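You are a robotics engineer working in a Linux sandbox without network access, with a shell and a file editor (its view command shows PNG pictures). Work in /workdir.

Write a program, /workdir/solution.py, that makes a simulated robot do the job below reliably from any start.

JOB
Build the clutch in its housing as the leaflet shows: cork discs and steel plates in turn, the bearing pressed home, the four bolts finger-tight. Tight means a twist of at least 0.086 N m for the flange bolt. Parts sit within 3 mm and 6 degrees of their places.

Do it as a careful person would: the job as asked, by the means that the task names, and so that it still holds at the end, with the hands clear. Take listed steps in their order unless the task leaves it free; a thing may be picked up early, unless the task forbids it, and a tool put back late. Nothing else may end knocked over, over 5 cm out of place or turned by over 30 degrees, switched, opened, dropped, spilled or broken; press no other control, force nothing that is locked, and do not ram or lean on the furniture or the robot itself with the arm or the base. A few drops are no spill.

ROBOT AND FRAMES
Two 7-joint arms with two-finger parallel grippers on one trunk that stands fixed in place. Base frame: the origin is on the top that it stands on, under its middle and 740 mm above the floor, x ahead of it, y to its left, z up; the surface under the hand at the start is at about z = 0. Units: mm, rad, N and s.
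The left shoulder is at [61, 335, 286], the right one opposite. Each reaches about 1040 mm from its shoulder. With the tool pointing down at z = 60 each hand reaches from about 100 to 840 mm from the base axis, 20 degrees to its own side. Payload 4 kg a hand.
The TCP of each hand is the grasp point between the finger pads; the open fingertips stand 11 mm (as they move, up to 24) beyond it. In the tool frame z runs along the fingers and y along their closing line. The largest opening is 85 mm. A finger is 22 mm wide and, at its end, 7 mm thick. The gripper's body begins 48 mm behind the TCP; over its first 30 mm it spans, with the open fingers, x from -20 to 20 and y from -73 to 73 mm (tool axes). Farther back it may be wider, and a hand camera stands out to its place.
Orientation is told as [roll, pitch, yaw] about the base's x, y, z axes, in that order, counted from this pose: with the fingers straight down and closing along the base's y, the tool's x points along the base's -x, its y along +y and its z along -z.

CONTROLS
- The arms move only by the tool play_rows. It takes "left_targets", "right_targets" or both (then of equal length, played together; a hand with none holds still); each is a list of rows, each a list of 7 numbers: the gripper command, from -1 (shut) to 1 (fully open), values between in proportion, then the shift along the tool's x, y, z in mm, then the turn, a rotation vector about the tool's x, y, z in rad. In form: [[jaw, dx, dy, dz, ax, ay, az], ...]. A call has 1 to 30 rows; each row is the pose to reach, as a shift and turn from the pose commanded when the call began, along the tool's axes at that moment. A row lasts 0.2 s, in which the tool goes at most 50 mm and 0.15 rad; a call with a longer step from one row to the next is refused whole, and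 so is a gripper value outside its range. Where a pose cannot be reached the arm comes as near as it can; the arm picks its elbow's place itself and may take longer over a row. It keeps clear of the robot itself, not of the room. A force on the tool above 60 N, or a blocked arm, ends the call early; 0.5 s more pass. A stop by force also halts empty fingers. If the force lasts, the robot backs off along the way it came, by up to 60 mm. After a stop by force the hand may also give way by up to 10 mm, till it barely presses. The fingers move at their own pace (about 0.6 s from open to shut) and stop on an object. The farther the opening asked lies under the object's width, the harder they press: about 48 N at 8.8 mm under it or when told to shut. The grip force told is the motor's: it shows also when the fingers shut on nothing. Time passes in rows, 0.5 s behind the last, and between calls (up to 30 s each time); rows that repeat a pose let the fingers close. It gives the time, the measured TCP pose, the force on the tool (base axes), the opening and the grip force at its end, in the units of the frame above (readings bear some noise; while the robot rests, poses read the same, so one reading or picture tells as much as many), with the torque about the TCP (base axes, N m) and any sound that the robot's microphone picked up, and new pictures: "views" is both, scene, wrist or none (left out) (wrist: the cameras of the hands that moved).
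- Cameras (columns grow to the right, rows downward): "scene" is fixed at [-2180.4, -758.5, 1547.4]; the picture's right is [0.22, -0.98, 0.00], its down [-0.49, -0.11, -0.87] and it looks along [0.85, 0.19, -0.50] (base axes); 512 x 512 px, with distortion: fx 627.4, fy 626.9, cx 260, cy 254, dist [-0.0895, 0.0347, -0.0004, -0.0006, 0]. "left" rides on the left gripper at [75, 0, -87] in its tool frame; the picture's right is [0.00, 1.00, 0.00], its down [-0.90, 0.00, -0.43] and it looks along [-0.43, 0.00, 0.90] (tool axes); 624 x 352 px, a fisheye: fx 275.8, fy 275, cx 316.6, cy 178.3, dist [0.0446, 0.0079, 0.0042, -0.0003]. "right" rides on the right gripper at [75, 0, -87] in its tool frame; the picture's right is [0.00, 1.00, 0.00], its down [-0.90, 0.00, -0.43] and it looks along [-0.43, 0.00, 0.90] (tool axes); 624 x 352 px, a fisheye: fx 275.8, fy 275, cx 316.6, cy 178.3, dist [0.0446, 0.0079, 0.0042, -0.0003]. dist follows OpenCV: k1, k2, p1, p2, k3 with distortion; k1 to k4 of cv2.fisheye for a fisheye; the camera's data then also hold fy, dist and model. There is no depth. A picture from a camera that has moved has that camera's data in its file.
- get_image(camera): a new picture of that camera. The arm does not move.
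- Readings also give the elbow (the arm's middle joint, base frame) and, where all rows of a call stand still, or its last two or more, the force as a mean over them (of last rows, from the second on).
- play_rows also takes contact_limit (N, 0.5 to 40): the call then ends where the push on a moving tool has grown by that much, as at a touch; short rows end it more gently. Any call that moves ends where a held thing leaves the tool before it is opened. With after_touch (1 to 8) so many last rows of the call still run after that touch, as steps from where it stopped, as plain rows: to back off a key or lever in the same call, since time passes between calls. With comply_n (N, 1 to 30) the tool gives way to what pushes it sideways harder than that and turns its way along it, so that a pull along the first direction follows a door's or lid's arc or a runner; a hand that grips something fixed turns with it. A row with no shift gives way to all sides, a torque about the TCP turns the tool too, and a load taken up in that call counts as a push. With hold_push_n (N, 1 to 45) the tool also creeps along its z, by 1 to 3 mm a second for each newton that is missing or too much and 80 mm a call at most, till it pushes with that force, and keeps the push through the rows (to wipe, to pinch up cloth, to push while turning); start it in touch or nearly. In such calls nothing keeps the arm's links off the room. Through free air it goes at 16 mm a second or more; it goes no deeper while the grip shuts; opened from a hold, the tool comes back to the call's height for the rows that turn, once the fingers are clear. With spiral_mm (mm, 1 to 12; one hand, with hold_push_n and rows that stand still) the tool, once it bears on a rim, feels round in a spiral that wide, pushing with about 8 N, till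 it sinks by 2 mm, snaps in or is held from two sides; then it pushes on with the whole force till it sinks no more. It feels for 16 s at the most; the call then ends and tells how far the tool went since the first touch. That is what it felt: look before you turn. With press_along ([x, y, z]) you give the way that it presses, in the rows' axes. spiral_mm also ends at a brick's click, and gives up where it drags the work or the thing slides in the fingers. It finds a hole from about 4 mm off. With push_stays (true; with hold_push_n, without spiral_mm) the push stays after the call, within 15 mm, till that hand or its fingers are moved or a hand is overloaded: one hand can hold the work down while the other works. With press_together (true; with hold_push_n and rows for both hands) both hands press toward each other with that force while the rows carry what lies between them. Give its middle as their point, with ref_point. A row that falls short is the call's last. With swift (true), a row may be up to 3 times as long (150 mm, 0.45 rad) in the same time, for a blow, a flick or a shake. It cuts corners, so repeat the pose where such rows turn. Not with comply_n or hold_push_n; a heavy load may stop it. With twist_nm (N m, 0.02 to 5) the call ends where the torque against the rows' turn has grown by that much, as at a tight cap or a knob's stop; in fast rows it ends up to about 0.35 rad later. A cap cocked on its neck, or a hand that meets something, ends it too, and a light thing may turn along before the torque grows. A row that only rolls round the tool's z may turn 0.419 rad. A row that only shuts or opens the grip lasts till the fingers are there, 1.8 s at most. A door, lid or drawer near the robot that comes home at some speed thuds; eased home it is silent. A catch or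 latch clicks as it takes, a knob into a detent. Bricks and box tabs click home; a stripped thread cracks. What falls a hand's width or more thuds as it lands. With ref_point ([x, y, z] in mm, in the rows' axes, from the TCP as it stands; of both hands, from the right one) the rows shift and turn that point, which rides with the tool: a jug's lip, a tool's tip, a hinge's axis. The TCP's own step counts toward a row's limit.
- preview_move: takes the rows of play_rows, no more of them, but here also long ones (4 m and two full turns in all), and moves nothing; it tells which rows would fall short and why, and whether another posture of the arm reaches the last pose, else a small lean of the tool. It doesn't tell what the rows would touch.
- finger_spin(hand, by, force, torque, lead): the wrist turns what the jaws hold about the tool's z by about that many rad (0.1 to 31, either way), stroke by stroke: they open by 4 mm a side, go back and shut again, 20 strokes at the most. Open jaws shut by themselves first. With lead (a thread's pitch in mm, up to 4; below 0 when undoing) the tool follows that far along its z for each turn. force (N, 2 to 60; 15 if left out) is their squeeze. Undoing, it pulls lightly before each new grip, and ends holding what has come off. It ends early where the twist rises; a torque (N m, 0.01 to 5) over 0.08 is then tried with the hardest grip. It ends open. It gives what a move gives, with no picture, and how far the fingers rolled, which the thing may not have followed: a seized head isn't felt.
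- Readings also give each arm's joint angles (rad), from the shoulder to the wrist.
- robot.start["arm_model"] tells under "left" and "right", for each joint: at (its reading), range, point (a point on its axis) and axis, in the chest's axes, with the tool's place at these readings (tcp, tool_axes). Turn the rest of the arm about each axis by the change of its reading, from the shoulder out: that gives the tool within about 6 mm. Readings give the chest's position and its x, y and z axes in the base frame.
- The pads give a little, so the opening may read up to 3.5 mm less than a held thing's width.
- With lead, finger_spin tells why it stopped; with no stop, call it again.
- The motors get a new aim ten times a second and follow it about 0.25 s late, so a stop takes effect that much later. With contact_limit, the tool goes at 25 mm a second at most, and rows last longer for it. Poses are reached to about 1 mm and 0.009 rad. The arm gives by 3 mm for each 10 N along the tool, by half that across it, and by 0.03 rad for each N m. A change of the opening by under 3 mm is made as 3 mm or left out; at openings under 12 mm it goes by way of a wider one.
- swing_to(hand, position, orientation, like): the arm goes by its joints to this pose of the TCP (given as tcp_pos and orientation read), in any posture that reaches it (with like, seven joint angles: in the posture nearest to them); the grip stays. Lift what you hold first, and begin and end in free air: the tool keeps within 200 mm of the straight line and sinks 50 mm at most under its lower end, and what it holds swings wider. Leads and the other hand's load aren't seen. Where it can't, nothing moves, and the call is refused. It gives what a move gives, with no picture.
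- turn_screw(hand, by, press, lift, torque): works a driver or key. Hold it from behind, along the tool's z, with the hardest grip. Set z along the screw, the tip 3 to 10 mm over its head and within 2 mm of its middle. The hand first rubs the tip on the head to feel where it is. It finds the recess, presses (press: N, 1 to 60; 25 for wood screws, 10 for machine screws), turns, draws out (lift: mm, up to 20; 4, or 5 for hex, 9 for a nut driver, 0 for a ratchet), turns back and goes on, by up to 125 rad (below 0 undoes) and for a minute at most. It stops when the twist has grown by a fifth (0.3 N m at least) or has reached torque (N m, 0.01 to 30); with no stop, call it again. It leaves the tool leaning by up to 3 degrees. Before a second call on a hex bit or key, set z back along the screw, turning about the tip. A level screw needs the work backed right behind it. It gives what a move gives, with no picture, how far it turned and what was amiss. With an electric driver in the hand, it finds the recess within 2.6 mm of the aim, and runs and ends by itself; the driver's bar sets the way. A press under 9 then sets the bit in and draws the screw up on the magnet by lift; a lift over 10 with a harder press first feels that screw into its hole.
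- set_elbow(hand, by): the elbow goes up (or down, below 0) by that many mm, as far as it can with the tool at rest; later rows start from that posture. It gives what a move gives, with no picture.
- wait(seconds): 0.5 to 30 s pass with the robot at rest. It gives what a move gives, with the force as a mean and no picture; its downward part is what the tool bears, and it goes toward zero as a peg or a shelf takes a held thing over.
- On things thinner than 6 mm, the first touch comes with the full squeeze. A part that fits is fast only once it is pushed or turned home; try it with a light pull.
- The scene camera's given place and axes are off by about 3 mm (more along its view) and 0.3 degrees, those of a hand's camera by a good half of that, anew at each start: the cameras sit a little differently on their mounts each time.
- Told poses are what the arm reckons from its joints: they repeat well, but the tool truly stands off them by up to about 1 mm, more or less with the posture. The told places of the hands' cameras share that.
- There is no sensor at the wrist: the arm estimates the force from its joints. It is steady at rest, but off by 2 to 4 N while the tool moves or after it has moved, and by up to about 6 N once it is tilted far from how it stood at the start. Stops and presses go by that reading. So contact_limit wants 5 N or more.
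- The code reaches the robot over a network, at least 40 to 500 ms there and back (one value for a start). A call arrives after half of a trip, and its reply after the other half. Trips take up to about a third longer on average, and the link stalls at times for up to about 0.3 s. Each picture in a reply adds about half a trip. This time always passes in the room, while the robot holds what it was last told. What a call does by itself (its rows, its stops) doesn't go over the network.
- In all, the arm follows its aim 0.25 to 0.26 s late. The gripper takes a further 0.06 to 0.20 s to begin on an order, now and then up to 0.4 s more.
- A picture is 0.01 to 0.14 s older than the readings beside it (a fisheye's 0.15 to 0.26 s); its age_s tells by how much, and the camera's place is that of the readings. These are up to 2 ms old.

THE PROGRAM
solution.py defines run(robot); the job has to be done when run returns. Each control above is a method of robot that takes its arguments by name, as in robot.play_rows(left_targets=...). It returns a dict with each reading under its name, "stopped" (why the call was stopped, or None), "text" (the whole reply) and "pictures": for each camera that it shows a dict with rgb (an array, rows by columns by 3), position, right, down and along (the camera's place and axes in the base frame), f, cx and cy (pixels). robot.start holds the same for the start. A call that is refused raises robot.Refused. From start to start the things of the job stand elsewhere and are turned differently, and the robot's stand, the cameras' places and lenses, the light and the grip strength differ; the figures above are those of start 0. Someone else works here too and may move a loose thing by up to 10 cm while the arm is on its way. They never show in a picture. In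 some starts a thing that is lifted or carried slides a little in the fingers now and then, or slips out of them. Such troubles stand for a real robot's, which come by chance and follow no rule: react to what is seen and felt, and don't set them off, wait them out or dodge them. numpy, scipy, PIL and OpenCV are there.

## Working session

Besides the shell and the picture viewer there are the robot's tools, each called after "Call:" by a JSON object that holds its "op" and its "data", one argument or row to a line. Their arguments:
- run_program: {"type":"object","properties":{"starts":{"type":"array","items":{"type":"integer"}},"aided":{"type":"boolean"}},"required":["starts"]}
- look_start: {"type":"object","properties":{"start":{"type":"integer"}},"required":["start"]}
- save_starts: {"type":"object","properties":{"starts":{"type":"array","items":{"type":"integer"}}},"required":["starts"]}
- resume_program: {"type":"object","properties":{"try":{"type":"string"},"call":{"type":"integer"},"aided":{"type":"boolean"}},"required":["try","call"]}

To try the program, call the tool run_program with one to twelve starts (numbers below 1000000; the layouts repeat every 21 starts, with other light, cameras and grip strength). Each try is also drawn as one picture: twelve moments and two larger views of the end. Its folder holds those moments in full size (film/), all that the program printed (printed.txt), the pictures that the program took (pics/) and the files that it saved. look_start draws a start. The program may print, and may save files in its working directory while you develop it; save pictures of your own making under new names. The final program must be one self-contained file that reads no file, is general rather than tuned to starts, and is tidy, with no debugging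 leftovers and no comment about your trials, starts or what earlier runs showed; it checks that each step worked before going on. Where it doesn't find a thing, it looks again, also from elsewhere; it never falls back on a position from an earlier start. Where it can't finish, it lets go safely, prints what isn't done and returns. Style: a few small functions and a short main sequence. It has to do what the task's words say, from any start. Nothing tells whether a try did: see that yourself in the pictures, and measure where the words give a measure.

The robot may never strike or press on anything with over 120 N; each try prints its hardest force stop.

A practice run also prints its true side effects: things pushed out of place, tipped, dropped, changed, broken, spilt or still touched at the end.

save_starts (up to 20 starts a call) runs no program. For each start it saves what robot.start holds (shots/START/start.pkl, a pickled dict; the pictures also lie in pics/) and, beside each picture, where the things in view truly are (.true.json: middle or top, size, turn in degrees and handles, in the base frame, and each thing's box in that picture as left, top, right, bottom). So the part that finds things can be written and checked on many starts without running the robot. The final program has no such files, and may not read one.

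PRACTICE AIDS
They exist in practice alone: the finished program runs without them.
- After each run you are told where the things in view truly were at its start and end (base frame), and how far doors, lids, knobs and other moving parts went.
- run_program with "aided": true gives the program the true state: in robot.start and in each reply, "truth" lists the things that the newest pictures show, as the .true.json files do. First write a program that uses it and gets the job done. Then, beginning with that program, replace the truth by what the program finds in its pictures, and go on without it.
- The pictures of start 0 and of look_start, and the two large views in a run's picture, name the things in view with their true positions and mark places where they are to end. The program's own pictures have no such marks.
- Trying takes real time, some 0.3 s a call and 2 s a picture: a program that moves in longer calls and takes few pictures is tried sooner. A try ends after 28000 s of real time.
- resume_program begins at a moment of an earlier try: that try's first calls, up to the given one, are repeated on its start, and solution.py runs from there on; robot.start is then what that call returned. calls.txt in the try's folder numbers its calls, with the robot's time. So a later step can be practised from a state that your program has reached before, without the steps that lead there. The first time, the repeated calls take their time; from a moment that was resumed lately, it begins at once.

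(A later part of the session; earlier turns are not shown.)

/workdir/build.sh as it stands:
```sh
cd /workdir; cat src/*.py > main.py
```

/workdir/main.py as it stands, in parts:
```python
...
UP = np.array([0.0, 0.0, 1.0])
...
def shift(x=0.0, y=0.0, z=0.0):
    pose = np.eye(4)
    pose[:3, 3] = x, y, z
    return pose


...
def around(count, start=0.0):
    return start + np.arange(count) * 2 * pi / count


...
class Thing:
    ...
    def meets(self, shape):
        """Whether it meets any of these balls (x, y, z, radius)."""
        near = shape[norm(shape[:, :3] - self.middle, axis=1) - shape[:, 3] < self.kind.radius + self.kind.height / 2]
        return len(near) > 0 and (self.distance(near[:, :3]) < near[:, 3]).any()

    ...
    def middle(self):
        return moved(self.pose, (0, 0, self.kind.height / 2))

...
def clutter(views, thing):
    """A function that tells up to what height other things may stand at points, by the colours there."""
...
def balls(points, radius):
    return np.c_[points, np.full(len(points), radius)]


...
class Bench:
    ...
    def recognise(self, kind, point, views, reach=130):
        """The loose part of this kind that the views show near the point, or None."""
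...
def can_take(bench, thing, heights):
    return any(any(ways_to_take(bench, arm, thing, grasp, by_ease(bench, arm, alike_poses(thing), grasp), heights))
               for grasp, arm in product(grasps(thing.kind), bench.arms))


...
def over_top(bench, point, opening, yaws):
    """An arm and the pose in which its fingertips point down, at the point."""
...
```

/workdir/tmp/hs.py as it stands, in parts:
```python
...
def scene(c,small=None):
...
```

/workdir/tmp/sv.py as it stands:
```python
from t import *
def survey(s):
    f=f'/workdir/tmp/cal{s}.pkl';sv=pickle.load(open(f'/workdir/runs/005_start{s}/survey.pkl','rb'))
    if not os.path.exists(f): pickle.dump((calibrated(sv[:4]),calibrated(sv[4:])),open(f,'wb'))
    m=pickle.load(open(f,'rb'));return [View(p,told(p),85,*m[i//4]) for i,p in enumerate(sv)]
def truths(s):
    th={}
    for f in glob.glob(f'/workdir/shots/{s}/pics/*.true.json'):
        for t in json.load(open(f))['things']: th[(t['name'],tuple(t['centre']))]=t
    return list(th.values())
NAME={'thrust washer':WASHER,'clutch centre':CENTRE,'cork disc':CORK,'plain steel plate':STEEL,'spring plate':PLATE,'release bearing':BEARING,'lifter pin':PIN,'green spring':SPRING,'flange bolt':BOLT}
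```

```bash
cd /workdir; cat src/f_bench.py src/g_plan.py
```

```text
# ---------------------------------------------------------------- the bench

CELLS = lattice(np.arange(-120, 820, CELL), np.arange(-1020, 860, CELL), [0])[:, :, 0]
# The lines along which the cameras sweep the bench, as (x, z): at first, and where that did not do.
SWEEPS = ([(300, 370)], [(210, 300), (430, 310)])
# How a close look is taken, by preference: the tool's pitch and the camera's distance.
LOOKS = ((-0.25, 180), (-0.25, 220), (-0.75, 190), (0.15, 190), (-1.1, 200), (0.5, 200))
HEADROOM = 76   # over the housing and whatever lies on the bench


class Bench:
    """What is known of the bench, and how the arms move and look about over it."""

    def __init__(self, robot):
        self.arms = [Arm(robot, 'left'), Arm(robot, 'right')]
        self.wall, self.leaflet, self.leaflet_half = 700, shift(500), 1000
        self.housing, self.built, self.loose = None, [], {}
        self.views, self.leads, self.put_aside, self.top = [], {}, [], None
        self.daring = 0   # at how many points the hand may seem to touch the clutter round a part
        self.chance = np.random.default_rng(0)

    @property
    def things(self):
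        """The housing, what is built into it, and the large loose parts whose places are known."""
        return [thing for thing in (self.housing, *self.built, *self.loose.values()) if thing]

    def heard(self, sound):
        return any(sound in arm.heard for arm in self.arms)

    def room(self, points, arm):
        """How far the points are from the bench, the wall, the leaflet and the robot's columns."""
        x, y, z = points.T
        behind, aside, _ = moved(inv(self.leaflet), points).T
        leaflet = np.max([0.485 * z - 0.875 * behind, abs(aside) - self.leaflet_half, z - 295], 0) - 8
        ahead = x - np.clip(x, 35, SHOULDER[0])
        own = np.maximum(np.hypot(ahead, y - arm.sign * SHOULDER[1]) - 54, z - 340)
        other = np.hypot(ahead, y + arm.sign * SHOULDER[1]) - 58
        foot = np.maximum(np.hypot(x, y) - 55, z - 100)
        bracket = np.max([abs(x) - 79, abs(y) - 32, abs(z - 102) - 24], 0)
        return np.min([z + 1, self.wall - x, leaflet, own, other, foot, bracket, np.hypot(x + 0.19 * z, y) - 36], 0)

    def is_clear(self, shape, arm, things):
        low = shape[shape[:, 2] - shape[:, 3] < 115]
        return (self.room(shape[:, :3], arm) > shape[:, 3]).all() and not any(thing.meets(low) for thing in things)

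    def can_be(self, arm, tool, like=None, opening=None):
        """Whether the arm reaches this pose, clear of everything."""
        joints = arm.posture(tool, like)
        return joints is not None and self.is_clear(arm.shape(tool, joints, opening), arm, self.things)

    def can_swing(self, arm, start, end, spare=0):
        shapes = (arm.shape(arm.links(joints)[2], joints) + (0, 0, 0, spare) for joints in np.linspace(start, end, 14)[1:-1])
        return all(lowest(shape) > 112 and self.is_clear(shape, arm, []) for shape in shapes)

    def over(self, arm, tool, spare=3):
        """The pose over this one from which the arm swings clear to its middle posture, or None."""
        goal = arm.posture(tool)
        for height in (130, 210, 310) if goal is not None else ():
            above = arm.raised(tool, height + spare)
            joints = arm.posture(above, goal)
            if joints is not None and self.can_swing(arm, arm.middle, joints, spare):
                return above, joints
        return None

    def travel(self, arm, target, within=2.5):
        """Takes the tool up, across and down to the target, the other arm being out of the way."""
        for other in self.arms:
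            if other is not arm and not other.resting:
                self.cross(other, other.rest)
        self.cross(arm, target)
        arm.reach(target, within=within)

    def cross(self, arm, target):
        """Takes the tool over the target: straight if that is near and clear, else by the joints."""
        for height in (HEADROOM, 130):
            start, end = arm.raised(arm.pose, height), arm.raised(target, height)
            if all(self.can_be(arm, pose, arm.joints) for pose in straight(start, end, 20, 0.2)):
                arm.reach(start)
                return arm.reach(end)
        leaving, arriving = self.over(arm, arm.pose, 0), self.over(arm, target) or self.over(arm, target, -2)
        if not arriving:
            raise Trouble(f'the {arm.side} arm has no clear way')
        arm.move(leaving[0] if leaving else arm.raised(arm.pose, 210))
        if not self.can_swing(arm, arm.joints, arriving[1]):
            arm.swing(arm.middle)
        arm.swing(arriving[1], arriving[0])

    def effort(self, arm, joints):
        """A cost of getting the arm to these joint angles, with a little chance so that tries differ."""
        failed = sum(abs(joints - other).max() < 0.2 for other in arm.mishaps)
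        way = 0.2 * abs(joints - arm.joints).max() + 0.3 * arm.resting
        return strain(joints) + way + 0.5 * failed + 0.1 * self.chance.random()

    def survey(self, sweep):
        """Looks over the whole bench with both cameras."""
        self.views, self.leads = [], {}
        for arm in self.arms:
            arm.grip(OPEN)
            axes, shots = tool_axes(arm.sign * pi / 2, -0.2), []
            for (x, z), y in product(sweep, np.linspace(-70, 680, 6) if arm.sign > 0 else np.linspace(-30, -780, 6)):
                tool = shift(*(x, y, z) - (axes @ MOUNT)[:3, 3]) @ axes
                if self.can_be(arm, tool):
                    self.travel(arm, tool)
                    shots.append((arm.picture(), arm.pose))
            arm.optics = arm.optics or calibrated([picture for picture, _ in shots])
            self.views += [View(picture, tool, OPEN, *arm.optics) for picture, tool in shots]
        if self.top is None:
            self.top, self.leaflet, self.leaflet_half = bench_and_leaflet(self.views, CELLS)
            self.wall = CELLS[self.top][:, 0].max() - 10
            self.top &= self.room(CELLS.reshape(-1, 3) + 30 * UP, self.arms[0]).reshape(self.top.shape) > 0

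    def can_see(self, arm, tool, point):
        sight = np.linspace(point + 10 * UP, (tool @ MOUNT)[:3, 3], 16)
        return (self.room(sight, arm).min() > 5 and lowest(arm.shape(tool)) > HEADROOM
                and self.can_be(arm, tool) and self.over(arm, tool))

    def look_at(self, point, sides=(120, 0, 120)):
        """Close views of the point from places well apart, each about so far to one side of it."""
        point, options, views = np.r_[point[:2], max(point[2], 14)], [], []
        for arm in self.arms:
            arm.grip(OPEN)
            for (rank, (pitch, distance)), yaw, side in product(enumerate(LOOKS), around(16), (-120, -60, 0, 60, 120)):
                axes = tool_axes(yaw, pitch)
                tool = shift(*point - moved(axes @ MOUNT, (side, -35, distance))) @ axes
                joints = arm.posture(tool)
                if joints is not None:
                    options.append((0.4 * rank, gap((tool @ MOUNT)[:3, 3], point), arm, tool, joints))
        for side in sides:
            options.sort(key=lambda option: option[0] + abs(option[1] - side) / 80 + self.effort(option[2], option[4]))
            for _, _, arm, tool, _ in options:
                if all(gap((tool @ MOUNT)[:3, 3], view.eye) > 100 for view in views) and self.can_see(arm, tool, point):
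                    self.travel(arm, tool)
                    views.append(arm.look())
                    break
        return views

    def locate_housing(self):
        for _, point in spots(HOUSING, self.views, CELLS, [8]):
            if self.on_top(point):
                housing = measure(HOUSING, shift(*point), [view for view in self.views if gap(view.eye, point) < 260], [])
                views = self.look_at(housing.middle)
                housing = fit(housing, views, [], (3, 3, 0.3, FIXED, FIXED, 0.05))
                if convincing(housing, views, []):
                    return housing
        raise Trouble('the housing was not found')

    def on_top(self, point):
        row, column = np.clip(np.rint((point - CELLS[0, 0])[:2] / CELL), 0, np.array(self.top.shape) - 1).astype(int)
        return self.top[row, column]

    def on_clutch(self, point):
        return gap(point, self.housing.middle) < 115 and point[2] > 33

    def expect(self, thing):
        """Makes the thing's place the first at which its kind is looked for."""
        near = gap(thing.middle, self.housing.middle) < 115
        self.likely_places(thing.kind).insert(0, np.r_[thing.middle[:2], 70 if near else 14])

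    def likely_places(self, kind):
        """Where the last survey shows something like this kind of part."""
        if kind not in self.leads:
            points = [point for _, point in spots(kind, self.views, CELLS, [kind.face[2] + 4, kind.face[2] + 12])]
            self.leads[kind] = [point for point in points if self.on_top(point) and all(
                thing.kind is kind or gap(point, thing.middle) > min(thing.kind.radius, 70) for thing in self.things)][:6]
        return self.leads[kind]

    def sightings(self, kind, point, views, reach):
        """Rough poses of such a part's face near the point: by its colour, and near the housing by its rims too."""
        steps = np.arange(-reach - kind.radius, reach + kind.radius, CELL)
        cells = lattice(point[0] + steps, point[1] + steps, [0])[:, :, 0]
        high = self.on_clutch(point)
        if kind.small or not high:
            found = spots(kind, views, cells, kind.face[2] + np.arange(-4, 97 if high else 21, 4))[:8 if high else 4]
            for _, spot in sorted(found, key=lambda found: gap(found[1], point) / 200 - found[0]):
                if high or all(gap(spot, thing.middle) > 45 for thing in self.things if thing is not self.loose.get(kind)):
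                    yield shift(*spot)
        if not kind.small and gap(point, self.housing.middle) < 170:
            yield from by_rims(kind, point, views)

    def recognise(self, kind, point, views, reach=130):
        """The loose part of this kind that the views show near the point, or None."""
        others = [thing for thing in self.things if thing is not self.loose.get(kind)]
        for face in self.sightings(kind, point, views, reach) if len(views) > 1 else ():
            if gap(face[:3, 3], point) < reach and self.on_top(face[:3, 3]):
                thing = measure(kind, face, views, others)
                if convincing(thing, views, others) and all(thing.apart_from(other) for other in others):
                    return thing
        return None

    def find(self, kind):
        """A loose part of this kind, measured from near by; and the views that show it."""
        for sweep in (*SWEEPS, None):
            leads = self.likely_places(kind)
            while leads:
                point = leads.pop(0)
                views = self.look_at(point)
                thing = self.recognise(kind, point, views)
                if thing and gap(thing.middle, point) > 35:
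                    views = self.look_at(thing.middle)
                    thing = self.recognise(kind, thing.middle, views)
                if thing:
                    leads.insert(0, thing.middle)
                    if kind in (CENTRE, PLATE):
                        self.loose[kind] = thing
                    return thing, views
            if sweep:
                self.survey(sweep)
        raise Trouble(f'the {kind.name} was not found')

    def free_spots(self, radius):
        """Bare places on the bench with room round them, those that both arms reach well first."""
        taken = sum(view.read(view.colours, CELLS) > 1 for view in self.views) > 1
        room = CELL * cv2.distanceTransform((self.top & ~taken).astype(np.uint8), cv2.DIST_L2, 5)
        for point, size in self.put_aside:
            room = np.minimum(room, gap(CELLS, point) - size)
        bases = np.array([gap(CELLS, SHOULDER * (1, arm.sign, 1)) for arm in self.arms])
        cost = ((300 - bases.min(0)).clip(0) + (bases.max(0) - 640).clip(0)
                + 3 * (radius + 60 - room).clip(0) + 1e4 * (room < radius + 25))
        found = []
        while len(found) < 6 and cost.min() < 1e4:
            found.append(CELLS.reshape(-1, 3)[cost.argmin()])
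            cost[gap(CELLS, found[-1]) < 150] = 1e4
        return found


# ---------------------------------------------------------------- choosing a grasp

RELEASE = 4.5   # by how much the fingers open to let go


@dataclass
class Grasp:
    tool: np.ndarray   # in the part's frame
    width: float
    cost: float


@dataclass
class Plan:
    cost: float
    arm: Arm
    grasp: Grasp
    opening: float     # of the fingers as they come down round the part
    start: np.ndarray  # the part's pose, turned as it is taken
    end: np.ndarray    # its pose when it is let go


@cache
def grasps(kind):
    """The ways in which the pads can hold a part without the hand touching it elsewhere."""
    found = []
    for grip in kind.grips:
        hand = hand_balls(round(grip.width))
        for pitch, offset, (rank, depth) in product(radians(grip.pitches), grip.offsets, enumerate(grip.depths)):
            tool = grip.frame @ turn(y=-pitch) @ DOWN @ shift(-offset, 0, depth - tip(grip.width))
            body = moved(inv(tool), kind.body)
            wider = body[abs(body[:, 1]) > grip.width / 2 + 0.8]
            if (finger_distance(wider, grip.width) > 0.5).all() and (
                    kind.distance(moved(tool, hand[:, :3])) > hand[:, 3] - 1.2).all():
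                found.append(Grasp(tool, grip.width, grip.cost + 0.03 * abs(offset) + 0.2 * rank))
    return found


def awkwardness(tool):
    """A cost of leaning the tool, the more with its camera underneath."""
    return 0.6 * np.arccos(np.clip(-tool[..., 2, 2], -1, 1)) + np.maximum(0, -tool[..., 2, 0])


def by_ease(bench, arm, poses, grasp, lift=0):
    """Those poses of the part at which the arm can hold it so, as (cost, pose, joint angles), the easiest first."""
    tools, hand = poses @ grasp.tool, hand_balls(round(grasp.width))
    over_bench = (tools[:, 2, :3] @ hand[:, :3].T - hand[:, 3]).min(1) + tools[:, 2, 3] + lift > -1
    postures = [(pose, arm.posture(pose @ grasp.tool)) for pose in poses[over_bench & (tools[:, 2, 2] < 0.05)]]
    return sorted(((awkwardness(pose @ grasp.tool) + bench.effort(arm, joints), pose, joints)
                   for pose, joints in postures if joints is not None), key=first)


def ways_to_take(bench, arm, thing, grasp, options, heights):
    """The options in which the fingers get round the thing, as (cost, pose, opening)."""
    others = [other for other in bench.things if other is not thing]
    slack = 1 if thing.kind.small else -0.3
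    for (cost, pose, joints), (extra, play) in product(options, ((0, 12), (0.25, 7), (0.8, 4.5))):
        tool, opening = pose @ grasp.tool, grasp.width + play
        shape = np.vstack([arm.shape(tool, joints, opening), arm.shape(tool, None, grasp.width)])
        low = shape[shape[:, 2] < 28]
        passed = np.vstack([moved(inv(shift(z=lift) @ tool), thing.body) for lift in (0, 4, 8, 14)])
        touches = (heights(low[:, :3]) > low[:, 2] - low[:, 3] + slack).sum()
        if touches <= bench.daring and bench.is_clear(shape, arm, others) and finger_distance(passed, opening).min() > 0.5:
            yield cost + extra + 0.1 * touches, pose, opening


def ways_to_leave(bench, arm, thing, grasp, options, lifts):
    """The options, raised by the least of the lifts at which the fingers have room to open, as (cost, pose)."""
    others = [other for other in bench.things if other is not thing]
    for cost, goal, joints in options:
        def has_room(lift):
            return all(bench.is_clear(arm.shape(shift(z=lift) @ goal @ grasp.tool, joints, width), arm, others)
                       for width in (grasp.width + RELEASE, grasp.width))

        if has_room(lifts[-1]):
            lift = lifts[bisect_left(lifts, True, key=has_room)]
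            yield cost + 0.03 * lift, shift(z=lift) @ goal


def alike_poses(thing):
    """The poses in which the thing lies just as it does. The washer is taken off its board only along that."""
    on_board = thing.kind is WASHER and 10 < thing.pose[2, 3] < 25
    return np.array([thing.pose @ turn(z=angle) for angle in around(2 if on_board else thing.kind.folds or 16)])


def can_take(bench, thing, heights):
    return any(any(ways_to_take(bench, arm, thing, grasp, by_ease(bench, arm, alike_poses(thing), grasp), heights))
               for grasp, arm in product(grasps(thing.kind), bench.arms))


def can_bring(bench, arm, kind, grasp, pose):
    """Whether the arm has a clear way to that pose of a part that it holds so."""
    arm.load = Thing(kind, inv(grasp.tool))
    way = bench.over(arm, shift(z=25) @ pose @ grasp.tool)
    arm.load = None
    return way is not None


def plan_move(bench, thing, views, goals, lifts):
    """The cheapest arm and grasp that take the thing to one of the goals, or None."""
    turns, heights, pairs, plans = alike_poses(thing), clutter(views, thing), [], []
    for grasp, arm in product(grasps(thing.kind), bench.arms):
        starts = by_ease(bench, arm, turns, grasp)
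        ends = starts and by_ease(bench, arm, np.array(goals), grasp, lifts[-1])
        if ends:
            pairs.append((grasp.cost + starts[0][0] + ends[0][0], grasp, arm, starts, ends))
    for bound, grasp, arm, starts, ends in sorted(pairs, key=first):
        if plans and (bound > min(plan.cost for plan in plans) or len(plans) > 6):
            break
        starts = sorted(islice(ways_to_take(bench, arm, thing, grasp, starts, heights), 4), key=first)
        ends = starts and sorted(islice(ways_to_leave(bench, arm, thing, grasp, ends, lifts), 4), key=first)
        start, end = (next((way for way in ways if ends and can_bring(bench, arm, thing.kind, grasp, way[1])), None)
                      for ways in (starts, ends))
        if start and end:
            plans.append(Plan(grasp.cost + start[0] + end[0], arm, grasp, start[2], start[1], end[1]))
    return min(plans, key=lambda plan: plan.cost, default=None)
```

```bash
cd /workdir; cat src/h_job.py; cat tmp/t5.py tmp/hs.py xp.py
```

```text
# ---------------------------------------------------------------- the job

@dataclass
class Step:
    """A step of the leaflet. Heights are those of the part's underside."""
    kind: Kind
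    level: float     # where it ends
    mouth: float     # where it first meets what guides it down
    highest: float   # from where it slides home by itself
    at: tuple = (0, 0)


STEPS = [Step(WASHER, 34, 62, 42), Step(CENTRE, 38, 62, 41),
         *[Step(STEEL if k % 2 else CORK, 41.5 + 2.5 * k + 0.5 * (k % 2), 68, 77) for k in range(7)],
         Step(PLATE, 59.5, 92, 87), Step(BEARING, 71.5, 77.5, 75), Step(PIN, 72.5, 80.5, 77.5),
         *[Step(SPRING, 67.5, 92, 86, at) for at in POSTS], *[Step(BOLT, 84, 92, 87, at) for at in POSTS]]
# The openings at which the fingertips bear on a part's face, either side of what it goes over.
STRADDLE = {WASHER: 25, CORK: 84, STEEL: 84, PLATE: 64}
BOLT_TIGHT, THREAD = 78, 1.0
TRIES = 8


def seat(bench, step):
    """The pose in which the step's part ends: the cork discs follow the housing, the others the centre."""
    base = next((thing for thing in bench.built if thing.kind is CENTRE and step.kind is not CORK), bench.housing)
    return shift(z=bench.housing.pose[2, 3] + step.level - base.pose[2, 3]) @ base.pose @ shift(*step.at)


def clutch_as_seen(bench, views, kind, held=()):
    """The motion from where the clutch is reckoned to be to where the views show it; its centre has some play."""
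    change, _ = fit_together([bench.housing, *bench.built], views, held, (1.5, 1.5, 0.7, 0.002, 0.002, 0.01))
    housing, *built = [Thing(thing.kind, change @ thing.pose) for thing in (bench.housing, *bench.built)]
    inner = [thing for thing in built if thing.kind not in (WASHER, CORK, STEEL)]
    if inner and kind is not CORK:
        others = [housing, *held, *(thing for thing in built if thing not in inner)]
        change = fit_together(inner, views, others, (0.4, 0.4, 0.1, FIXED, FIXED, 0.03))[0] @ change
    return change


def pick_up(bench, thing, plan):
    arm, kind = plan.arm, thing.kind
    others = [other for other in bench.things if other is not thing]
    arm.mishaps.append(arm.posture(plan.start @ plan.grasp.tool))
    arm.grip(plan.opening)
    bench.travel(arm, shift(z=28) @ plan.start @ plan.grasp.tool)
    view = arm.look()
    seen = fit(thing, [view], others, (1.5, 1.5, 0.2, FIXED, FIXED, 0.05), (3, 2, 1.5, 1.5))
    if seen.score < 0.3 or likeness(seen, [view], others) < 0.35:
        raise Trouble(f'the {kind.name} is no longer there')
    pose = seen.pose @ inv(thing.pose) @ plan.start
    tool = pose @ plan.grasp.tool
    flush = lowest(arm.shape(tool, None, plan.grasp.width)) < thing.body[:, 2].min() + 0.6 and not kind.small
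    arm.reach(shift(z=18) @ tool, 10, within=0.4)
    arm.move(shift(z=-1.4 * flush) @ tool, 5, contact_limit=15)
    if arm.pose[2, 3] > tool[2, 3] + 1.5:
        raise Trouble(f'the fingers met something beside the {kind.name}')
    miss = inv(tool) @ arm.pose
    arm.grip(0)
    arm.span = plan.grasp.width
    if not arm.holds:
        arm.grip(plan.opening)
        raise Trouble(f'the fingers missed the {kind.name}')
    arm.load = Thing(kind, shift(-miss[0, 3], 0, -miss[2, 3]) @ inv(plan.grasp.tool))
    arm.mishaps.pop()
    bench.daring = 0
    bench.loose.pop(kind, None)
    bench.likely_places(kind).pop(0)
    arm.reach(shift(z=30) @ tool, 10)


def look_at_load(arm):
    """A view from the arm, in which a large load is measured anew."""
    if not arm.holds:
        raise Trouble(f'the {arm.load.kind.name} slipped out')
    view = arm.look()
    if arm.load.kind.radius > 50:
        arm.load = in_fingers(arm.load, view.from_tool())
    return view


def let_go(bench, arm):
    bench.expect(arm.carried)
    arm.grip(arm.span + RELEASE)
    arm.load = None
    arm.move(shift(z=35) @ arm.pose, 12)


def put_in(bench, step, plan):
    """Lines the held part up over its seat, lowers it in and lets it go."""
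    arm, end = plan.arm, plan.end
    above = max(step.mouth - end[2, 3], 0)
    bench.travel(arm, shift(z=above + 15) @ end @ inv(arm.load.pose))
    for width in (2.5, 4, 6):
        for height in (above + 7, above + 3):
            end = clutch_as_seen(bench, [look_at_load(arm)], step.kind, [arm.carried]) @ plan.end
            arm.reach(shift(z=height) @ end @ inv(arm.load.pose), 6, within=0.25)
        arm.move(end @ inv(arm.load.pose), 4, contact_limit=18)
        if arm.holds and arm.carried.pose[2, 3] > step.highest + 1:
            arm.play([np.eye(4)] * 3, hold_push_n=10, spiral_mm=width, press_along=(-arm.pose[2, :3]).tolist())
        if arm.carried.pose[2, 3] < step.highest + 1:
            return let_go(bench, arm)
        arm.move(shift(z=10) @ arm.pose, 6)
    raise Trouble(f'the {step.kind.name} does not go in')


def put_down(bench, plan, pose):
    """Stands the held part on the bench."""
    arm = plan.arm
    bench.travel(arm, shift(z=20) @ pose @ inv(arm.load.pose))
    if arm.load.kind.radius > 50:
        look_at_load(arm)
    arm.reach(shift(z=10) @ pose @ inv(arm.load.pose), 8, within=0.5)
    arm.move(pose @ inv(arm.load.pose), 3, contact_limit=10)
    thing = Thing(arm.load.kind, pose)
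    let_go(bench, arm)
    bench.put_aside.append((thing.middle, thing.kind.radius))
    if thing.kind in (CENTRE, PLATE):
        bench.loose[thing.kind] = thing


def plan_step(bench, step, thing, views):
    """The plan that takes the thing straight to the step's seat, or None."""
    goals = [seat(bench, step) @ turn(z=angle) for angle in around(step.kind.folds if step.kind.radius > 50 else 16)]
    return plan_move(bench, thing, views, goals, np.arange(-0.5, step.highest - step.level, 1.0))


def plans_aside(bench, thing, views):
    """Plans that take the thing to a bare place: upright if the grasp allows that, else lying."""
    kind = thing.kind
    for rest, spot in product([rest for rest in kind.rests if lean(rest) < 3], bench.free_spots(kind.radius)):
        turns = [turn(z=toward) @ rest @ turn(z=angle) for toward in around(12)
                 for angle in (around(kind.folds or 8) if lean(rest) else [0])]
        lifts = (-0.5,) if kind.sides and not lean(rest) else (-0.5, 1, 3, 6, 9, 12)
        plan = plan_move(bench, thing, views, [kind.resting(axes, spot) for axes in turns], lifts)
        if plan:
            yield plan, Thing(kind, kind.resting(shift(*-plan.end[:3, 3]) @ plan.end, spot))


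def set_aside(bench, step, thing, views):
    """Moves the thing to a bare place, if possible one from which it can go to its seat; tells whether it could."""
    best = None
    for plan, landed in plans_aside(bench, thing, views) if can_take(bench, thing, clutter(views, thing)) else ():
        onward = plan_step(bench, step, landed, [])
        best = plan if onward or not best else best
        if onward:
            break
    if best:
        pick_up(bench, thing, best)
        put_down(bench, best, best.end)
    return best is not None


def drag_clear(bench, thing, views):
    """Drags a light thing with the shut fingertips to where a hand gets round it; tells whether there is such a place."""
    heights = clutter(views, thing)
    for distance, angle in product((12, 22, 35), around(8)) if thing.kind.radius < 50 else ():
        way = shift(distance * cos(angle), distance * sin(angle))
        there = Thing(thing.kind, way @ thing.pose)
        body = balls(there.body + 2 * UP, 0.5)
        if ((heights(body[:, :3]) < body[:, 2]).all() and not any(other.meets(body) for other in bench.things)
                and can_take(bench, there, heights)):
            arm, tool = over_top(bench, np.r_[thing.middle[:2], thing.body[:, 2].max()], 0, around(16))
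            arm.grip(0)
            bench.travel(arm, shift(z=10) @ tool)
            arm.move(shift(z=-3) @ tool, 3, contact_limit=6)
            arm.move(way @ arm.pose, 3, hold_push_n=6)
            arm.move(shift(z=40) @ arm.pose, 12)
            return True
    return False


def make_way(bench, step, thing, views):
    """Moves a thing that cannot go to its seat from where it lies, or a small one that lies in the fingers' way."""
    if set_aside(bench, step, thing, views):
        return
    for other in {step.kind: step for step in STEPS[len(bench.built):] if step.kind.small and step.kind is not thing.kind}.values():
        near = bench.recognise(other.kind, thing.middle, views, thing.kind.radius + 30)
        if near:
            bench.expect(near)
            if set_aside(bench, other, near, views) or drag_clear(bench, near, views):
                return
    if not drag_clear(bench, thing, views):
        leads = bench.likely_places(thing.kind)
        leads.append(leads.pop(0))
        bench.daring = 2 * bench.daring + 3
        raise Trouble(f'no grasp was found for the {thing.kind.name}')


def rub_in(bench, hanging, home):
    """Presses on the high side of a part that hangs above its seat, and rubs it round so that it drops."""
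    kind = hanging.kind
    start = hanging.pose[2, 3] + kind.face[2] + kind.radius * sin(lean(hanging.pose)) + 2
    depth = min(start - home.pose[2, 3] - kind.face[2], 12)
    toward = np.arctan2(hanging.pose[1, 2], hanging.pose[0, 2])
    yaws = [toward + side + aside for side in (pi / 2, -pi / 2) for aside in (0, 0.3, -0.3)]
    arm = come_down_on(bench, home, start - home.pose[2, 3], STRADDLE[kind], yaws)
    arm.play([shift(sin(1.25 * k), sin(1.25 * k + 1.6), depth * k / 28) @ turn(z=0.17 * sin(0.8 * k)) for k in range(28)])
    arm.move(shift(z=40) @ arm.pose, 12)


def is_home(bench, step):
    """Whether the step's part lies at its seat, if need be after it has been rubbed in."""
    home = Thing(step.kind, seat(bench, step))
    for _ in range(4):
        views = bench.look_at(moved(home.pose, (0, 0, step.kind.height)), (60, 60))
        there = Thing(step.kind, clutch_as_seen(bench, views, step.kind, [home]) @ home.pose)
        seen = over_seat(there, step.mouth - step.level, views, bench.things)
        if seen and abs(seen.pose[2, 3] - there.pose[2, 3]) < 2:
            if step.kind is CENTRE:
                home.pose = home.pose @ turn(z=rotvec(inv(there.pose) @ seen.pose)[2])
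            bench.built.append(home)
            bench.leads[step.kind] = [point for point in bench.likely_places(step.kind) if not bench.on_clutch(point)]
            return True
        if not seen or seen.pose[2, 3] < there.pose[2, 3] or step.kind not in STRADDLE:
            break
        rub_in(bench, seen, home)
    return False


def build_in(bench, step):
    """Finds the step's part and puts it in; tells whether it then lies at its seat."""
    if any(bench.on_clutch(point) for point in bench.likely_places(step.kind)) and is_home(bench, step):
        return True
    thing, views = bench.find(step.kind)
    plan = plan_step(bench, step, thing, views)
    if not plan:
        make_way(bench, step, thing, views)
        return False
    pick_up(bench, thing, plan)
    try:
        put_in(bench, step, plan)
    except Trouble:
        if plan.arm.load and plan.arm.holds:
            plan.arm.mishaps.append(plan.arm.posture(plan.end @ plan.grasp.tool))
            put_down(bench, plan, plan.start)
        raise
    return is_home(bench, step)


def over_top(bench, point, opening, yaws):
    """An arm and the pose in which its fingertips point down, at the point."""
    options = []
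    for arm, yaw in product(bench.arms, yaws):
        tool = shift(*point + tip(opening) * UP) @ tool_axes(yaw)
        if bench.can_be(arm, tool, None, opening) and bench.over(arm, tool):
            options.append((bench.effort(arm, arm.posture(tool)) + abs(arm.posture(tool)[6]), arm, tool))
    if not options:
        raise Trouble('no hand gets over the part')
    return min(options, key=lambda option: option[0])[1:]


def come_down_on(bench, thing, height, opening, yaws=around(16)):
    """Brings the fingertips down to that height over the thing's underside, lined up on it."""
    arm, tool = over_top(bench, moved(thing.pose, (0, 0, height)), opening, yaws)
    arm.grip(opening)
    bench.travel(arm, shift(z=20) @ tool)
    tool = clutch_as_seen(bench, [arm.look()], thing.kind) @ tool
    arm.reach(shift(z=10) @ tool, 8, within=0.3)
    arm.move(tool, 4, contact_limit=15)
    return arm


def press_home(bench, bearing):
    """Pushes the bearing with the shut fingertips until it snaps in."""
    arm = come_down_on(bench, bearing, BEARING.height + 2, 0)
    still, deeper = [np.eye(4)] * 15, [shift(z=depth) for depth in (1, 2, 3, 3, 3)]
    rubbing = [shift(*2 * sin(k * pi / 28) * np.array([cos(k), sin(k)])) for k in range(29)]
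    for poses, options in ((still, {'hold_push_n': 30}), (still, {'hold_push_n': 45}), (rubbing, {'hold_push_n': 20}),
                           (still, {'hold_push_n': 45}), (deeper, {})):
        if not bench.heard('snap'):
            arm.play(poses, **options)
    arm.move(shift(z=45) @ arm.pose, 12)
    return bench.heard('snap')


def tighten(bench, bolt):
    """Spins the bolt down until the fingers can turn it no farther with well over the twist that is asked."""
    arm = come_down_on(bench, bolt, 17.8, 21)
    on_head, stalled = inv(bolt.pose) @ arm.pose, False
    for _ in range(8):
        arm.call(arm.robot.finger_spin, hand=arm.side, by=12, lead=THREAD, torque=0.17)
        if 'hold nothing' in arm.reply['text']:
            break
        rolled = abs(arm.reply['fingers rolled'])
        bolt.pose[2, 3] = max(BOLT_TIGHT, bolt.pose[2, 3] - THREAD * rolled / (2 * pi))
        stalled = 'torque asked' in arm.reply['text'] and rolled < 0.15
        if stalled:
            break
        arm.reach(bolt.pose @ on_head, 4, within=0.6)
    arm.move(shift(z=35) @ arm.pose, 12)
    return stalled and bolt.pose[2, 3] < BOLT_TIGHT + 2


def lies_free(bench, step):
    """Lifts the step's part off whatever other part it lies on; tells whether there was no need or no way to."""
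    thing, views = bench.find(step.kind)
    on_bench = thing.body[:, 2].min() < 3 and (step.kind.small or lean(thing.pose) < 0.05)
    return on_bench or not set_aside(bench, step, thing, views)


def free_hands(bench):
    """Sets down what a hand still holds, or notes where it lost it, and lifts the hands off the work."""
    for arm in bench.arms:
        if arm.load and arm.holds:
            arm.move(shift(z=-lowest(arm.shape(arm.pose))) @ arm.pose, 5, contact_limit=10)
            let_go(bench, arm)
        elif arm.load:
            bench.expect(arm.carried)
            arm.load = None
        arm.move(arm.raised(arm.pose, 130), 15)


def persist(tries, action, bench, *arguments):
    """Tries an action until it has worked; tells whether it has."""
    for _ in range(tries):
        try:
            if action(bench, *arguments):
                return True
        except (Trouble, bench.arms[0].robot.Refused) as trouble:
            print(f'Trying again: {trouble}')
            free_hands(bench)
    return False


def carry_out(bench, step):
    """Does one step of the leaflet; tells whether it is done."""
    if step.kind is BEARING:
        bench.survey(SWEEPS[0])
    finish = {BEARING: press_home, BOLT: tighten}.get(step.kind)
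    return persist(TRIES, build_in, bench, step) and (not finish or persist(TRIES, finish, bench, bench.built[-1]))


def run(robot):
    bench, todo = Bench(robot), list(STEPS)
    try:
        bench.survey(SWEEPS[0])
        bench.housing = bench.locate_housing()
        for step in STEPS:
            if step.kind in (CENTRE, PLATE, PIN):
                persist(TRIES, lies_free, bench, step)
        while todo and carry_out(bench, todo[0]):
            todo.pop(0)
    except (Trouble, robot.Refused) as trouble:
        print(f'Stopped: {trouble}')
    free_hands(bench)
    print(f"Not done: {', '.join(step.kind.name for step in todo)}." if todo else 'The clutch is built.')
from hs import *
for c in [c for c in cases() if c[1]=='spring plate' or c[3][0]==74]+[('026_start292','spring',np.array([281,-207,70.]),[235,236,237],7,90),('026_start293','spring',np.array([287,-178,70.]),[90,91,92],4,90)]:
    b,k,p,vs,T=scene(c);t=b.recognise(k,p,vs)
    print(c[0],t and t.middle,t and [round((o.distance(t.body)<-1).mean(),2) for o in b.things],t and why(b,t,vs))
    if k is SPRING: print([ (o.kind.name,o.middle.round()) for o in b.built],t.pose[:3,2])
"""hard set: large parts after deliberate drops"""
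from dbg import *
def cases(pat='026_start2[6-9]*'):
    out=[]
    for d in sorted(glob.glob('/workdir/runs/'+pat)):
        R=d.split('/')[-1];drop=None;yaw=0
        for l in open(d+'/log.txt'):
            m=re.search(r'=== build (.*?) [\d.]+ built (\d+)',l)
            if m: built=int(m[2])
            m=re.search(r'seat v \d+ clutch centre .*? yaw (\S+)',l)
            if m: yaw=float(m[1])
            m=re.search(r'DROP (.*?) \[',l)
            if m: drop=m[1]
            m=re.search(r'recognise (.*?) \[(.*?)\] \[(.*?)\]',l)
            if m and drop==m[1] and not KIND[drop].small:
                out.append((R,drop,np.array(m[2].split(),float),[int(x) for x in m[3].split(',')],built,yaw));drop=None
    return out
def scene(c,small=None):
    R,name,p,ns,built,yaw=c;b=bench_of(R);steps=STEPS[1:2]+STEPS[9:] if R[:3]=='026' and int(R[9:])>272 else STEPS
    for s in steps[:built]:
        b.built.append(Thing(s.kind,seat(b,s)))
        if s.kind is CENTRE: b.built[-1].pose=b.built[-1].pose@turn(z=(np.radians(yaw)+pi/4)%(pi/2)-pi/4)
    vs=[V(R,n) for n in ns];k=KIND[name]
    T=[t for v in vs for t in v.truth if NAME.get(t['name']) is k and not any(o.kind is k and norm(o.middle-t['centre'])<4 for o in b.built)
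       and (abs(t['centre'][2]-13.5)>.6 or t['tilt'])]
    T=min(T,key=lambda t:gap(t['centre'],p)) if T else None
    return b,k,p,vs,T
from harness import *
from main import *
import glob
sys.path.insert(0,'/workdir/tmp')
def setup(robot,R):
    install(robot);S['cap']=1e9
    b=Bench(robot)
    for f in sorted(glob.glob(f'/workdir/runs/{R}/v*.pkl'))[12:]:
        e=pickle.load(open(f,'rb'))
        if e['optics'] is not None: b.arms[e['side']!='left'].optics=e['optics']
    import re
    m=[re.search(r'housing housing \[(.*?)\]',x) for x in open(f'/workdir/runs/{R}/log.txt')];H=[float(x) for x in next(x for x in m if x)[1].split()]
    b.housing=Thing(HOUSING,shift(H[0],H[1],H[2]-34));b.leaflet=shift(900);b.wall=900
    for a in b.arms: a.asked=round(a.opening)
    return b
def true_thing(arm,kind,name,near):
    arm.look();c=min([x for x in S['truth'] if name in x['name']],key=lambda x:gap(x['centre'],near))
    return Thing(kind,shift(*c['centre'])@turn(z=radians(c['yaw']))@shift(z=-kind.height/2)),c
def full(robot,R):
    import dbg
    b=setup(robot,R);o=dbg.bench_of(R)
    b.views,b.top,b.leaflet,b.leaflet_half,b.wall=o.views,o.top,o.leaflet,o.leaflet_half,o.wall
    return b
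```

```bash
cd /workdir; sh build.sh; cat tmp/dbg.py; cd tmp; nproc; (timeout 500 python3 smoke.py > smoke.out 2>&1 &) ; timeout 400 python3 t5.py 2>&1 | tail -20
```

```text
from sets import *
def bench_of(R):
    b=Bench(NoRobot());f=f'/workdir/tmp/w_{R}.pkl';b.views=[V(R,i) for i in range(1,13)]
    if not os.path.exists(f):
        top,l,h=bench_and_leaflet(b.views,CELLS);b.leaflet,b.leaflet_half=l,h;top&=b.room(CELLS.reshape(-1,3)+30*UP,b.arms[0]).reshape(top.shape)>0
        m=[re.search(r'housing housing \[(.*?)\]',x) for x in open(f'/workdir/runs/{R}/log.txt')];H=[float(x) for x in next(x for x in m if x)[1].split()]
        pickle.dump((top,l,h,shift(H[0],H[1],H[2]-34)),open(f,'wb'))
    b.top,b.leaflet,b.leaflet_half,H=pickle.load(open(f,'rb'));b.housing=Thing(HOUSING,H);b.wall=CELLS[b.top][:,0].max()-10;return b
def heightmap(t,vs,z,half=70):
    h=clutter(vs,t);c=lattice(t.middle[0]+np.arange(half,-half,-.5),t.middle[1]+np.arange(half,-half,-.5),[z])[:,:,0]
    im=cv2.applyColorMap(np.clip((h(c)+2)*9,0,255).astype('u1'),cv2.COLORMAP_JET)[...,::-1].copy();return im
def why(b,t,vs):
    from collections import Counter
    C=Counter();heights=clutter(vs,t);turns=np.array([t.pose@turn(z=a) for a in around(t.kind.folds or 16)]);others=[o for o in b.things if o is not t]
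    for g,arm in product(grasps(t.kind),b.arms):
        for cost,pose,j in by_ease(b,arm,turns,g):
            tool=pose@g.tool;o=g.width+7;shape=np.vstack([arm.shape(tool,j,o),arm.shape(tool,None,g.width)]);low=shape[shape[:,2]<28]
            passed=np.vstack([moved(inv(shift(z=l)@tool),t.body) for l in (0,4,8,14)])
            C[arm.side,g.width,'body' if not b.is_clear(shape,arm,others) else 'clutter' if not (heights(low[:,:3])<low[:,2]-low[:,3]-.3).all() else 'self' if finger_distance(passed,o).min()<=.5 else 'ok' if b.over(arm,tool) else 'over']+=1
    return dict(C)
2
026_start269 [310.61  31.69  56.23] [np.float64(0.01), np.float64(0.0), np.float64(0.0)] {('left', 19, 'body'): 124, ('left', 19, 'self'): 50, ('right', 19, 'self'): 16, ('right', 19, 'body'): 18, ('left', 13, 'body'): 315, ('right', 13, 'body'): 69, ('left', 13, 'self'): 64, ('right', 13, 'self'): 22, ('left', 12, 'body'): 18, ('left', 12, 'ok'): 5, ('left', 12, 'clutter'): 2, ('right', 12, 'body'): 12, ('right', 12, 'ok'): 2}
026_start286 [345.39  58.74  45.59] [np.float64(0.0), np.float64(0.0)] {('left', 29, 'ok'): 40, ('right', 29, 'body'): 6, ('left', 29, 'clutter'): 5, ('right', 29, 'ok'): 15, ('left', 29, 'self'): 48, ('right', 29, 'self'): 14, ('left', 29, 'body'): 4, ('left', 29, 'over'): 3}
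026_start288 [ 286.48 -194.2    96.17] [np.float64(0.0), np.float64(0.0)] {('left', 29, 'ok'): 104, ('right', 29, 'ok'): 84, ('right', 29, 'over'): 8, ('right', 29, 'body'): 4}
026_start292 [ 271.02 -234.51   76.9 ] [np.float64(0.0), np.float64(0.0), np.float64(0.0), np.float64(0.0), np.float64(0.0), np.float64(0.0), np.float64(0.0), np.float64(0.0)] {('right', 16.8, 'body'): 1540, ('left', 16.8, 'body'): 1190, ('left', 24, 'body'): 1440, ('right', 24, 'body'): 48}
[('clutch centre', array([ 276., -200.,   65.])), ('spring plate', array([ 276., -200.,   68.])), ('bearing', array([ 276., -200.,   76.])), ('lifter pin', array([ 276., -200.,   81.])), ('spring', array([ 293., -183.,   80.])), ('spring', array([ 259., -217.,   80.])), ('spring', array([ 259., -183.,   80.]))] [-0.75  0.66 -0.  ]
026_start293 [ 278.02 -170.08   76.9 ] [np.float64(0.0), np.float64(0.0), np.float64(0.0), np.float64(0.0), np.float64(0.0)] {('left', 16.8, 'body'): 1250, ('right', 16.8, 'body'): 1566, ('left', 24, 'body'): 1256, ('right', 24, 'body'): 896}
[('clutch centre', array([ 276., -200.,   65.])), ('spring plate', array([ 276., -200.,   68.])), ('bearing', array([ 276., -200.,   76.])), ('lifter pin', array([ 276., -200.,   81.]))] [ 0.89 -0.45 -0.  ]
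```

```bash
cd /workdir; cat tmp/smoke.out | tail -3; ls runs/025_start214 | grep -v '^v' ; ls runs/025_start214/pics | head -5; ls runs/025_start214/pics | wc -l; head -c 900 runs/025_start214/calls.txt; wc runs/025_start214/calls.txt; cat runs/025_start214/pics/$(ls runs/025_start214/pics | grep json | sed -n 5p); df -h . | tail -1; cat tmp/smoke.py
```

```text
The clutch is built.
calls.txt
film
film.png
log.txt
pics
printed.txt
solution.py
000_left.json
000_left.png
000_right.json
000_right.png
000_scene.json
488
1 7.5 s swing_to
2 17.6 s swing_to
3 18.7 s play_rows
4 18.9 s get_image
5 20.7 s play_rows
6 21.8 s play_rows
7 22.0 s get_image
8 23.9 s play_rows
9 25.0 s play_rows
10 25.2 s get_image
11 27.0 s play_rows
12 28.1 s play_rows
13 28.3 s get_image
14 30.1 s play_rows
15 31.2 s play_rows
16 31.4 s get_image
17 33.2 s play_rows
18 34.4 s play_rows
19 34.5 s get_image
20 44.4 s swing_to
21 50.8 s swing_to
22 51.0 s get_image
23 52.8 s play_rows
24 53.9 s play_rows
25 54.1 s get_image
26 55.9 s play_rows
27 57.0 s play_rows
28 57.2 s get_image
29 59.1 s play_rows
30 60.2 s play_rows
31 60.5 s get_image
32 62.3 s play_rows
33 63.4 s play_rows
34 63.6 s get_image
35 65.4 s play_rows
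36 66.5 s play_rows
37 66.8 s get_image
38 77.8 s swing_to
39 79.1 s play_rows
40 79.3 s get_image
41 81.2 s play_rows
42 82.3 s play_rows
43 82.5 s get_image
44 84.2 s play_rows
45 85.3 s play_rows
46 85.5 s get_i 1392  5568 31611 runs/025_start214/calls.txt
{"position": [301.5, 79.5, 369.9], "right": [-1.0, -0.0047, 0.006], "down": [-0.0031, 0.9709, 0.2396], "along": [-0.007, 0.2394, -0.9709], "f": 275.8, "cx": 316.6, "cy": 178.3, "fy": 275.0, "dist": [0.0446, 0.0079, 0.0042, -0.0003], "model": "fisheye", "age_s": 0.17}/dev/vda        252G  9.5G   72G  12% /
# runs the whole program on a kinematic stand-in with recorded pictures; only catches plain errors
from v import *
from fake import Fake
import main as M,traceback
R='017_start1';b0,looks,tr=world(R);ev=[r for r in pickle.load(open('ev.pkl','rb')) if r[1]==R and r[3]]
r=Fake(1);S={}
def fs(**k): r.st=dict(r.st,text='torque asked');S['k']=S.get('k',0)+1;r.st['fingers rolled']=12*(S['k']%4>0);r.st[k['hand']+'_tcp_pos']=np.array(r.st[k['hand']+'_tcp_pos'])-[0,0,6];return r.st
r.finger_spin=fs
pr=r.play_rows
def play(**k):
    o=pr(**k);o['text']='heard: snap' if k.get('hold_push_n',0)>20 else '';return o
r.play_rows=play
M.Arm.picture=lambda a:b0.views[0].picture
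M.calibrated=lambda p:b0.views[0].optics
sv=M.Bench.survey
def survey(s,w):
    s.top,s.leaflet,s.leaflet_half=b0.top,b0.leaflet,b0.leaflet_half;sv(s,w);s.views=b0.views
M.Bench.survey=survey
la=M.Bench.look_at
def look_at(s,p,*a):
    la(s,p,*a);c=min(looks,key=lambda l:gap(l[1],p))
    return [V(R,n) for n in (c[2] if gap(p,b0.housing.middle)>40 else (13,14))]
M.Bench.look_at=look_at
hh=M.Arm.holds;M.Arm.holds=property(lambda a:hh.fget(a) or True)
for n in ('in_fingers','over_seat'):
    def w(*a,f=getattr(M,n)): f(*a);return a[0]
    setattr(M,n,w)
f0=M.clutch_as_seen
def cs(*a,**k): f0(*a,**k);return np.eye(4)
M.clutch_as_seen=cs
pu=M.pick_up
def pick(b,t,*a):
    f,l=M.fit,M.likeness;M.fit=lambda t,*a,**k:Thing(t.kind,t.pose,1);M.likeness=lambda *a:1
    try: return pu(b,t,*a)
    finally: M.fit,M.likeness=f,l
M.pick_up=pick
seen=set();M.STEPS[:]=[s for s in STEPS if not(s.kind in seen or seen.add(s.kind)) and s.kind is not PIN];M.TRIES=2
exec(open('/workdir/tmp/smoke_extra.py').read())
M.run(r)
```

```bash
cd /workdir/tmp; cat fake.py | head -40; cat > t6.py <<'E'
from hs import *
import main as M
for c in [('026_start292','spring',np.array([281,-207,70.]),[235,236,237],7,90),('026_start293','spring',np.array([287,-178,70.]),[90,91,92],4,90)]:
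    b,k,p,vs,T=scene(c);t=b.recognise(k,p,vs)
    heights = clutter(vs, t);t0=time.time()
    for distance, angle in product((12, 22, 35), around(8)):
        way = shift(distance * cos(angle), distance * sin(angle))
        there = Thing(t.kind, way @ t.pose)
        body = balls(there.body + 2 * UP, 0.5)
        a=(heights(body[:, :3]) < body[:, 2]).all(); m=not any(other.meets(body) for other in b.things)
        print(distance,round(np.degrees(angle)),a,m,a and m and can_take(b,there,heights),round(time.time()-t0,1))
        if distance==22 and angle>5: break
    try: print(over_top(b, np.r_[t.middle[:2], t.body[:, 2].max()], 0, around(16))[1][:3])
    except Trouble as e: print(e)
E
timeout 500 python3 t6.py; grep -n "no hand gets" ../runs/026*/log.txt | head
```

```text
# kinematic stand-in for the robot, to catch plain errors offline
from sv import *
class Fake:
    class Refused(Exception): pass
    def __init__(s,start):
        s.start=pickle.load(open(f'/workdir/shots/{start}/start.pkl','rb'));s.st=dict(s.start);s.arm={k:Arm(s,k) for k in('left','right')};s.n=0
    def set(s,side,T,q):
        s.st=dict(s.st);s.st[side+'_tcp_pos']=T[:3,3];s.st[side+'_orientation']=Rotation.from_matrix((T@DOWN)[:3,:3]).as_euler('xyz');s.st[side+'_joint angles']=q;s.st['stopped']=None;s.st['text']='';s.arm[side].reply=s.st;s.n+=1;return s.st
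    def play_rows(s,left_targets=None,right_targets=None,**k):
        side='left' if left_targets else 'right';rows=left_targets or right_targets;a=s.arm[side];r=rows[-1];assert len(rows)<=30
        T=a.pose@shift(*r[1:4])@turn(*r[4:]);q=a.posture(T,a.joints)
        if q is None: q=a.joints
        s.st=dict(s.st);s.st[side+'_grip_width']=(r[0]+1)*42.5;s.st['clock']+=.2*len(rows)+.7;return s.set(side,T,q)
    def swing_to(s,hand,position,orientation,like):
        T=shift(*position);T[:3,:3]=Rotation.from_euler('xyz',orientation).as_matrix();s.st['clock']+=3;return s.set(hand,T@DOWN,np.array(like))
if __name__=='__main__':
  for st in range(0,11):
    r=Fake(st);b=Bench(r);vs=survey(st);Arm.picture=lambda a:vs[0].picture
    for a in b.arms: a.optics=(MOUNT,vs[0].bench)
    b.top,b.leaflet,b.leaflet_half=bench_and_leaflet(vs,CELLS);b.top&=b.room(CELLS.reshape(-1,3)+30*UP,b.arms[0]).reshape(b.top.shape)>0;l=b.leaflet;b.leaflet=shift(500);h=b.leaflet_half;b.leaflet_half=1000
    b.survey(SWEEPS[0]);print(st,len(b.views),r.n,r.st['clock'],end=' ');b.leaflet,b.leaflet_half=l,h;b.survey(SWEEPS[1]);print(len(b.views));b.views=vs
    t0=time.time();c0=r.st['clock'];n=0
    for k in (HOUSING,PLATE,CORK,STEEL,PIN,SPRING,BOLT):
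        for p in b.likely_places(k)[:4]:
            try: v=b.look_at(p);n+=1
            except Trouble as e: print(k.name,p,e)
    print(n,(r.st['clock']-c0)/n,(time.time()-t0)/n)
12 0 True True False 23.8
12 45 True False False 23.8
12 90 True False False 23.8
12 135 True False False 23.8
12 180 True False False 23.8
12 225 True True True 26.6
12 270 True True True 26.8
12 315 True True True 27.0
22 0 True False False 27.0
22 45 True False False 27.0
22 90 True False False 27.0
22 135 True False False 27.0
22 180 True True True 38.5
22 225 True True True 38.8
22 270 True True True 39.0
22 315 True True True 39.2
[[   0.38   -0.92   -0.    271.02]
 [  -0.92   -0.38    0.   -234.51]
 [  -0.      0.     -1.    109.42]]
12 0 True False False 0.0
12 45 True True True 2.6
12 90 True True True 4.7
12 135 True True True 15.2
12 180 True True False 48.3
12 225 True False False 48.3
12 270 True False False 48.3
12 315 True False False 48.3
22 0 True True True 60.7
22 45 True True True 63.2
22 90 True True True 64.5
22 135 True True True 74.5
22 180 True False False 74.5
22 225 True False False 74.5
22 270 True False False 74.5
22 315 True False False 74.5
[[   0.38   -0.92   -0.    278.02]
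 [  -0.92   -0.38    0.   -170.08]
 [  -0.      0.     -1.    109.42]]
../runs/026_start293/log.txt:100:[709] TROUBLE in build_in no hand gets over the part
../runs/026_start293/log.txt:101:[709] PRINT Trying again: no hand gets over the part
```

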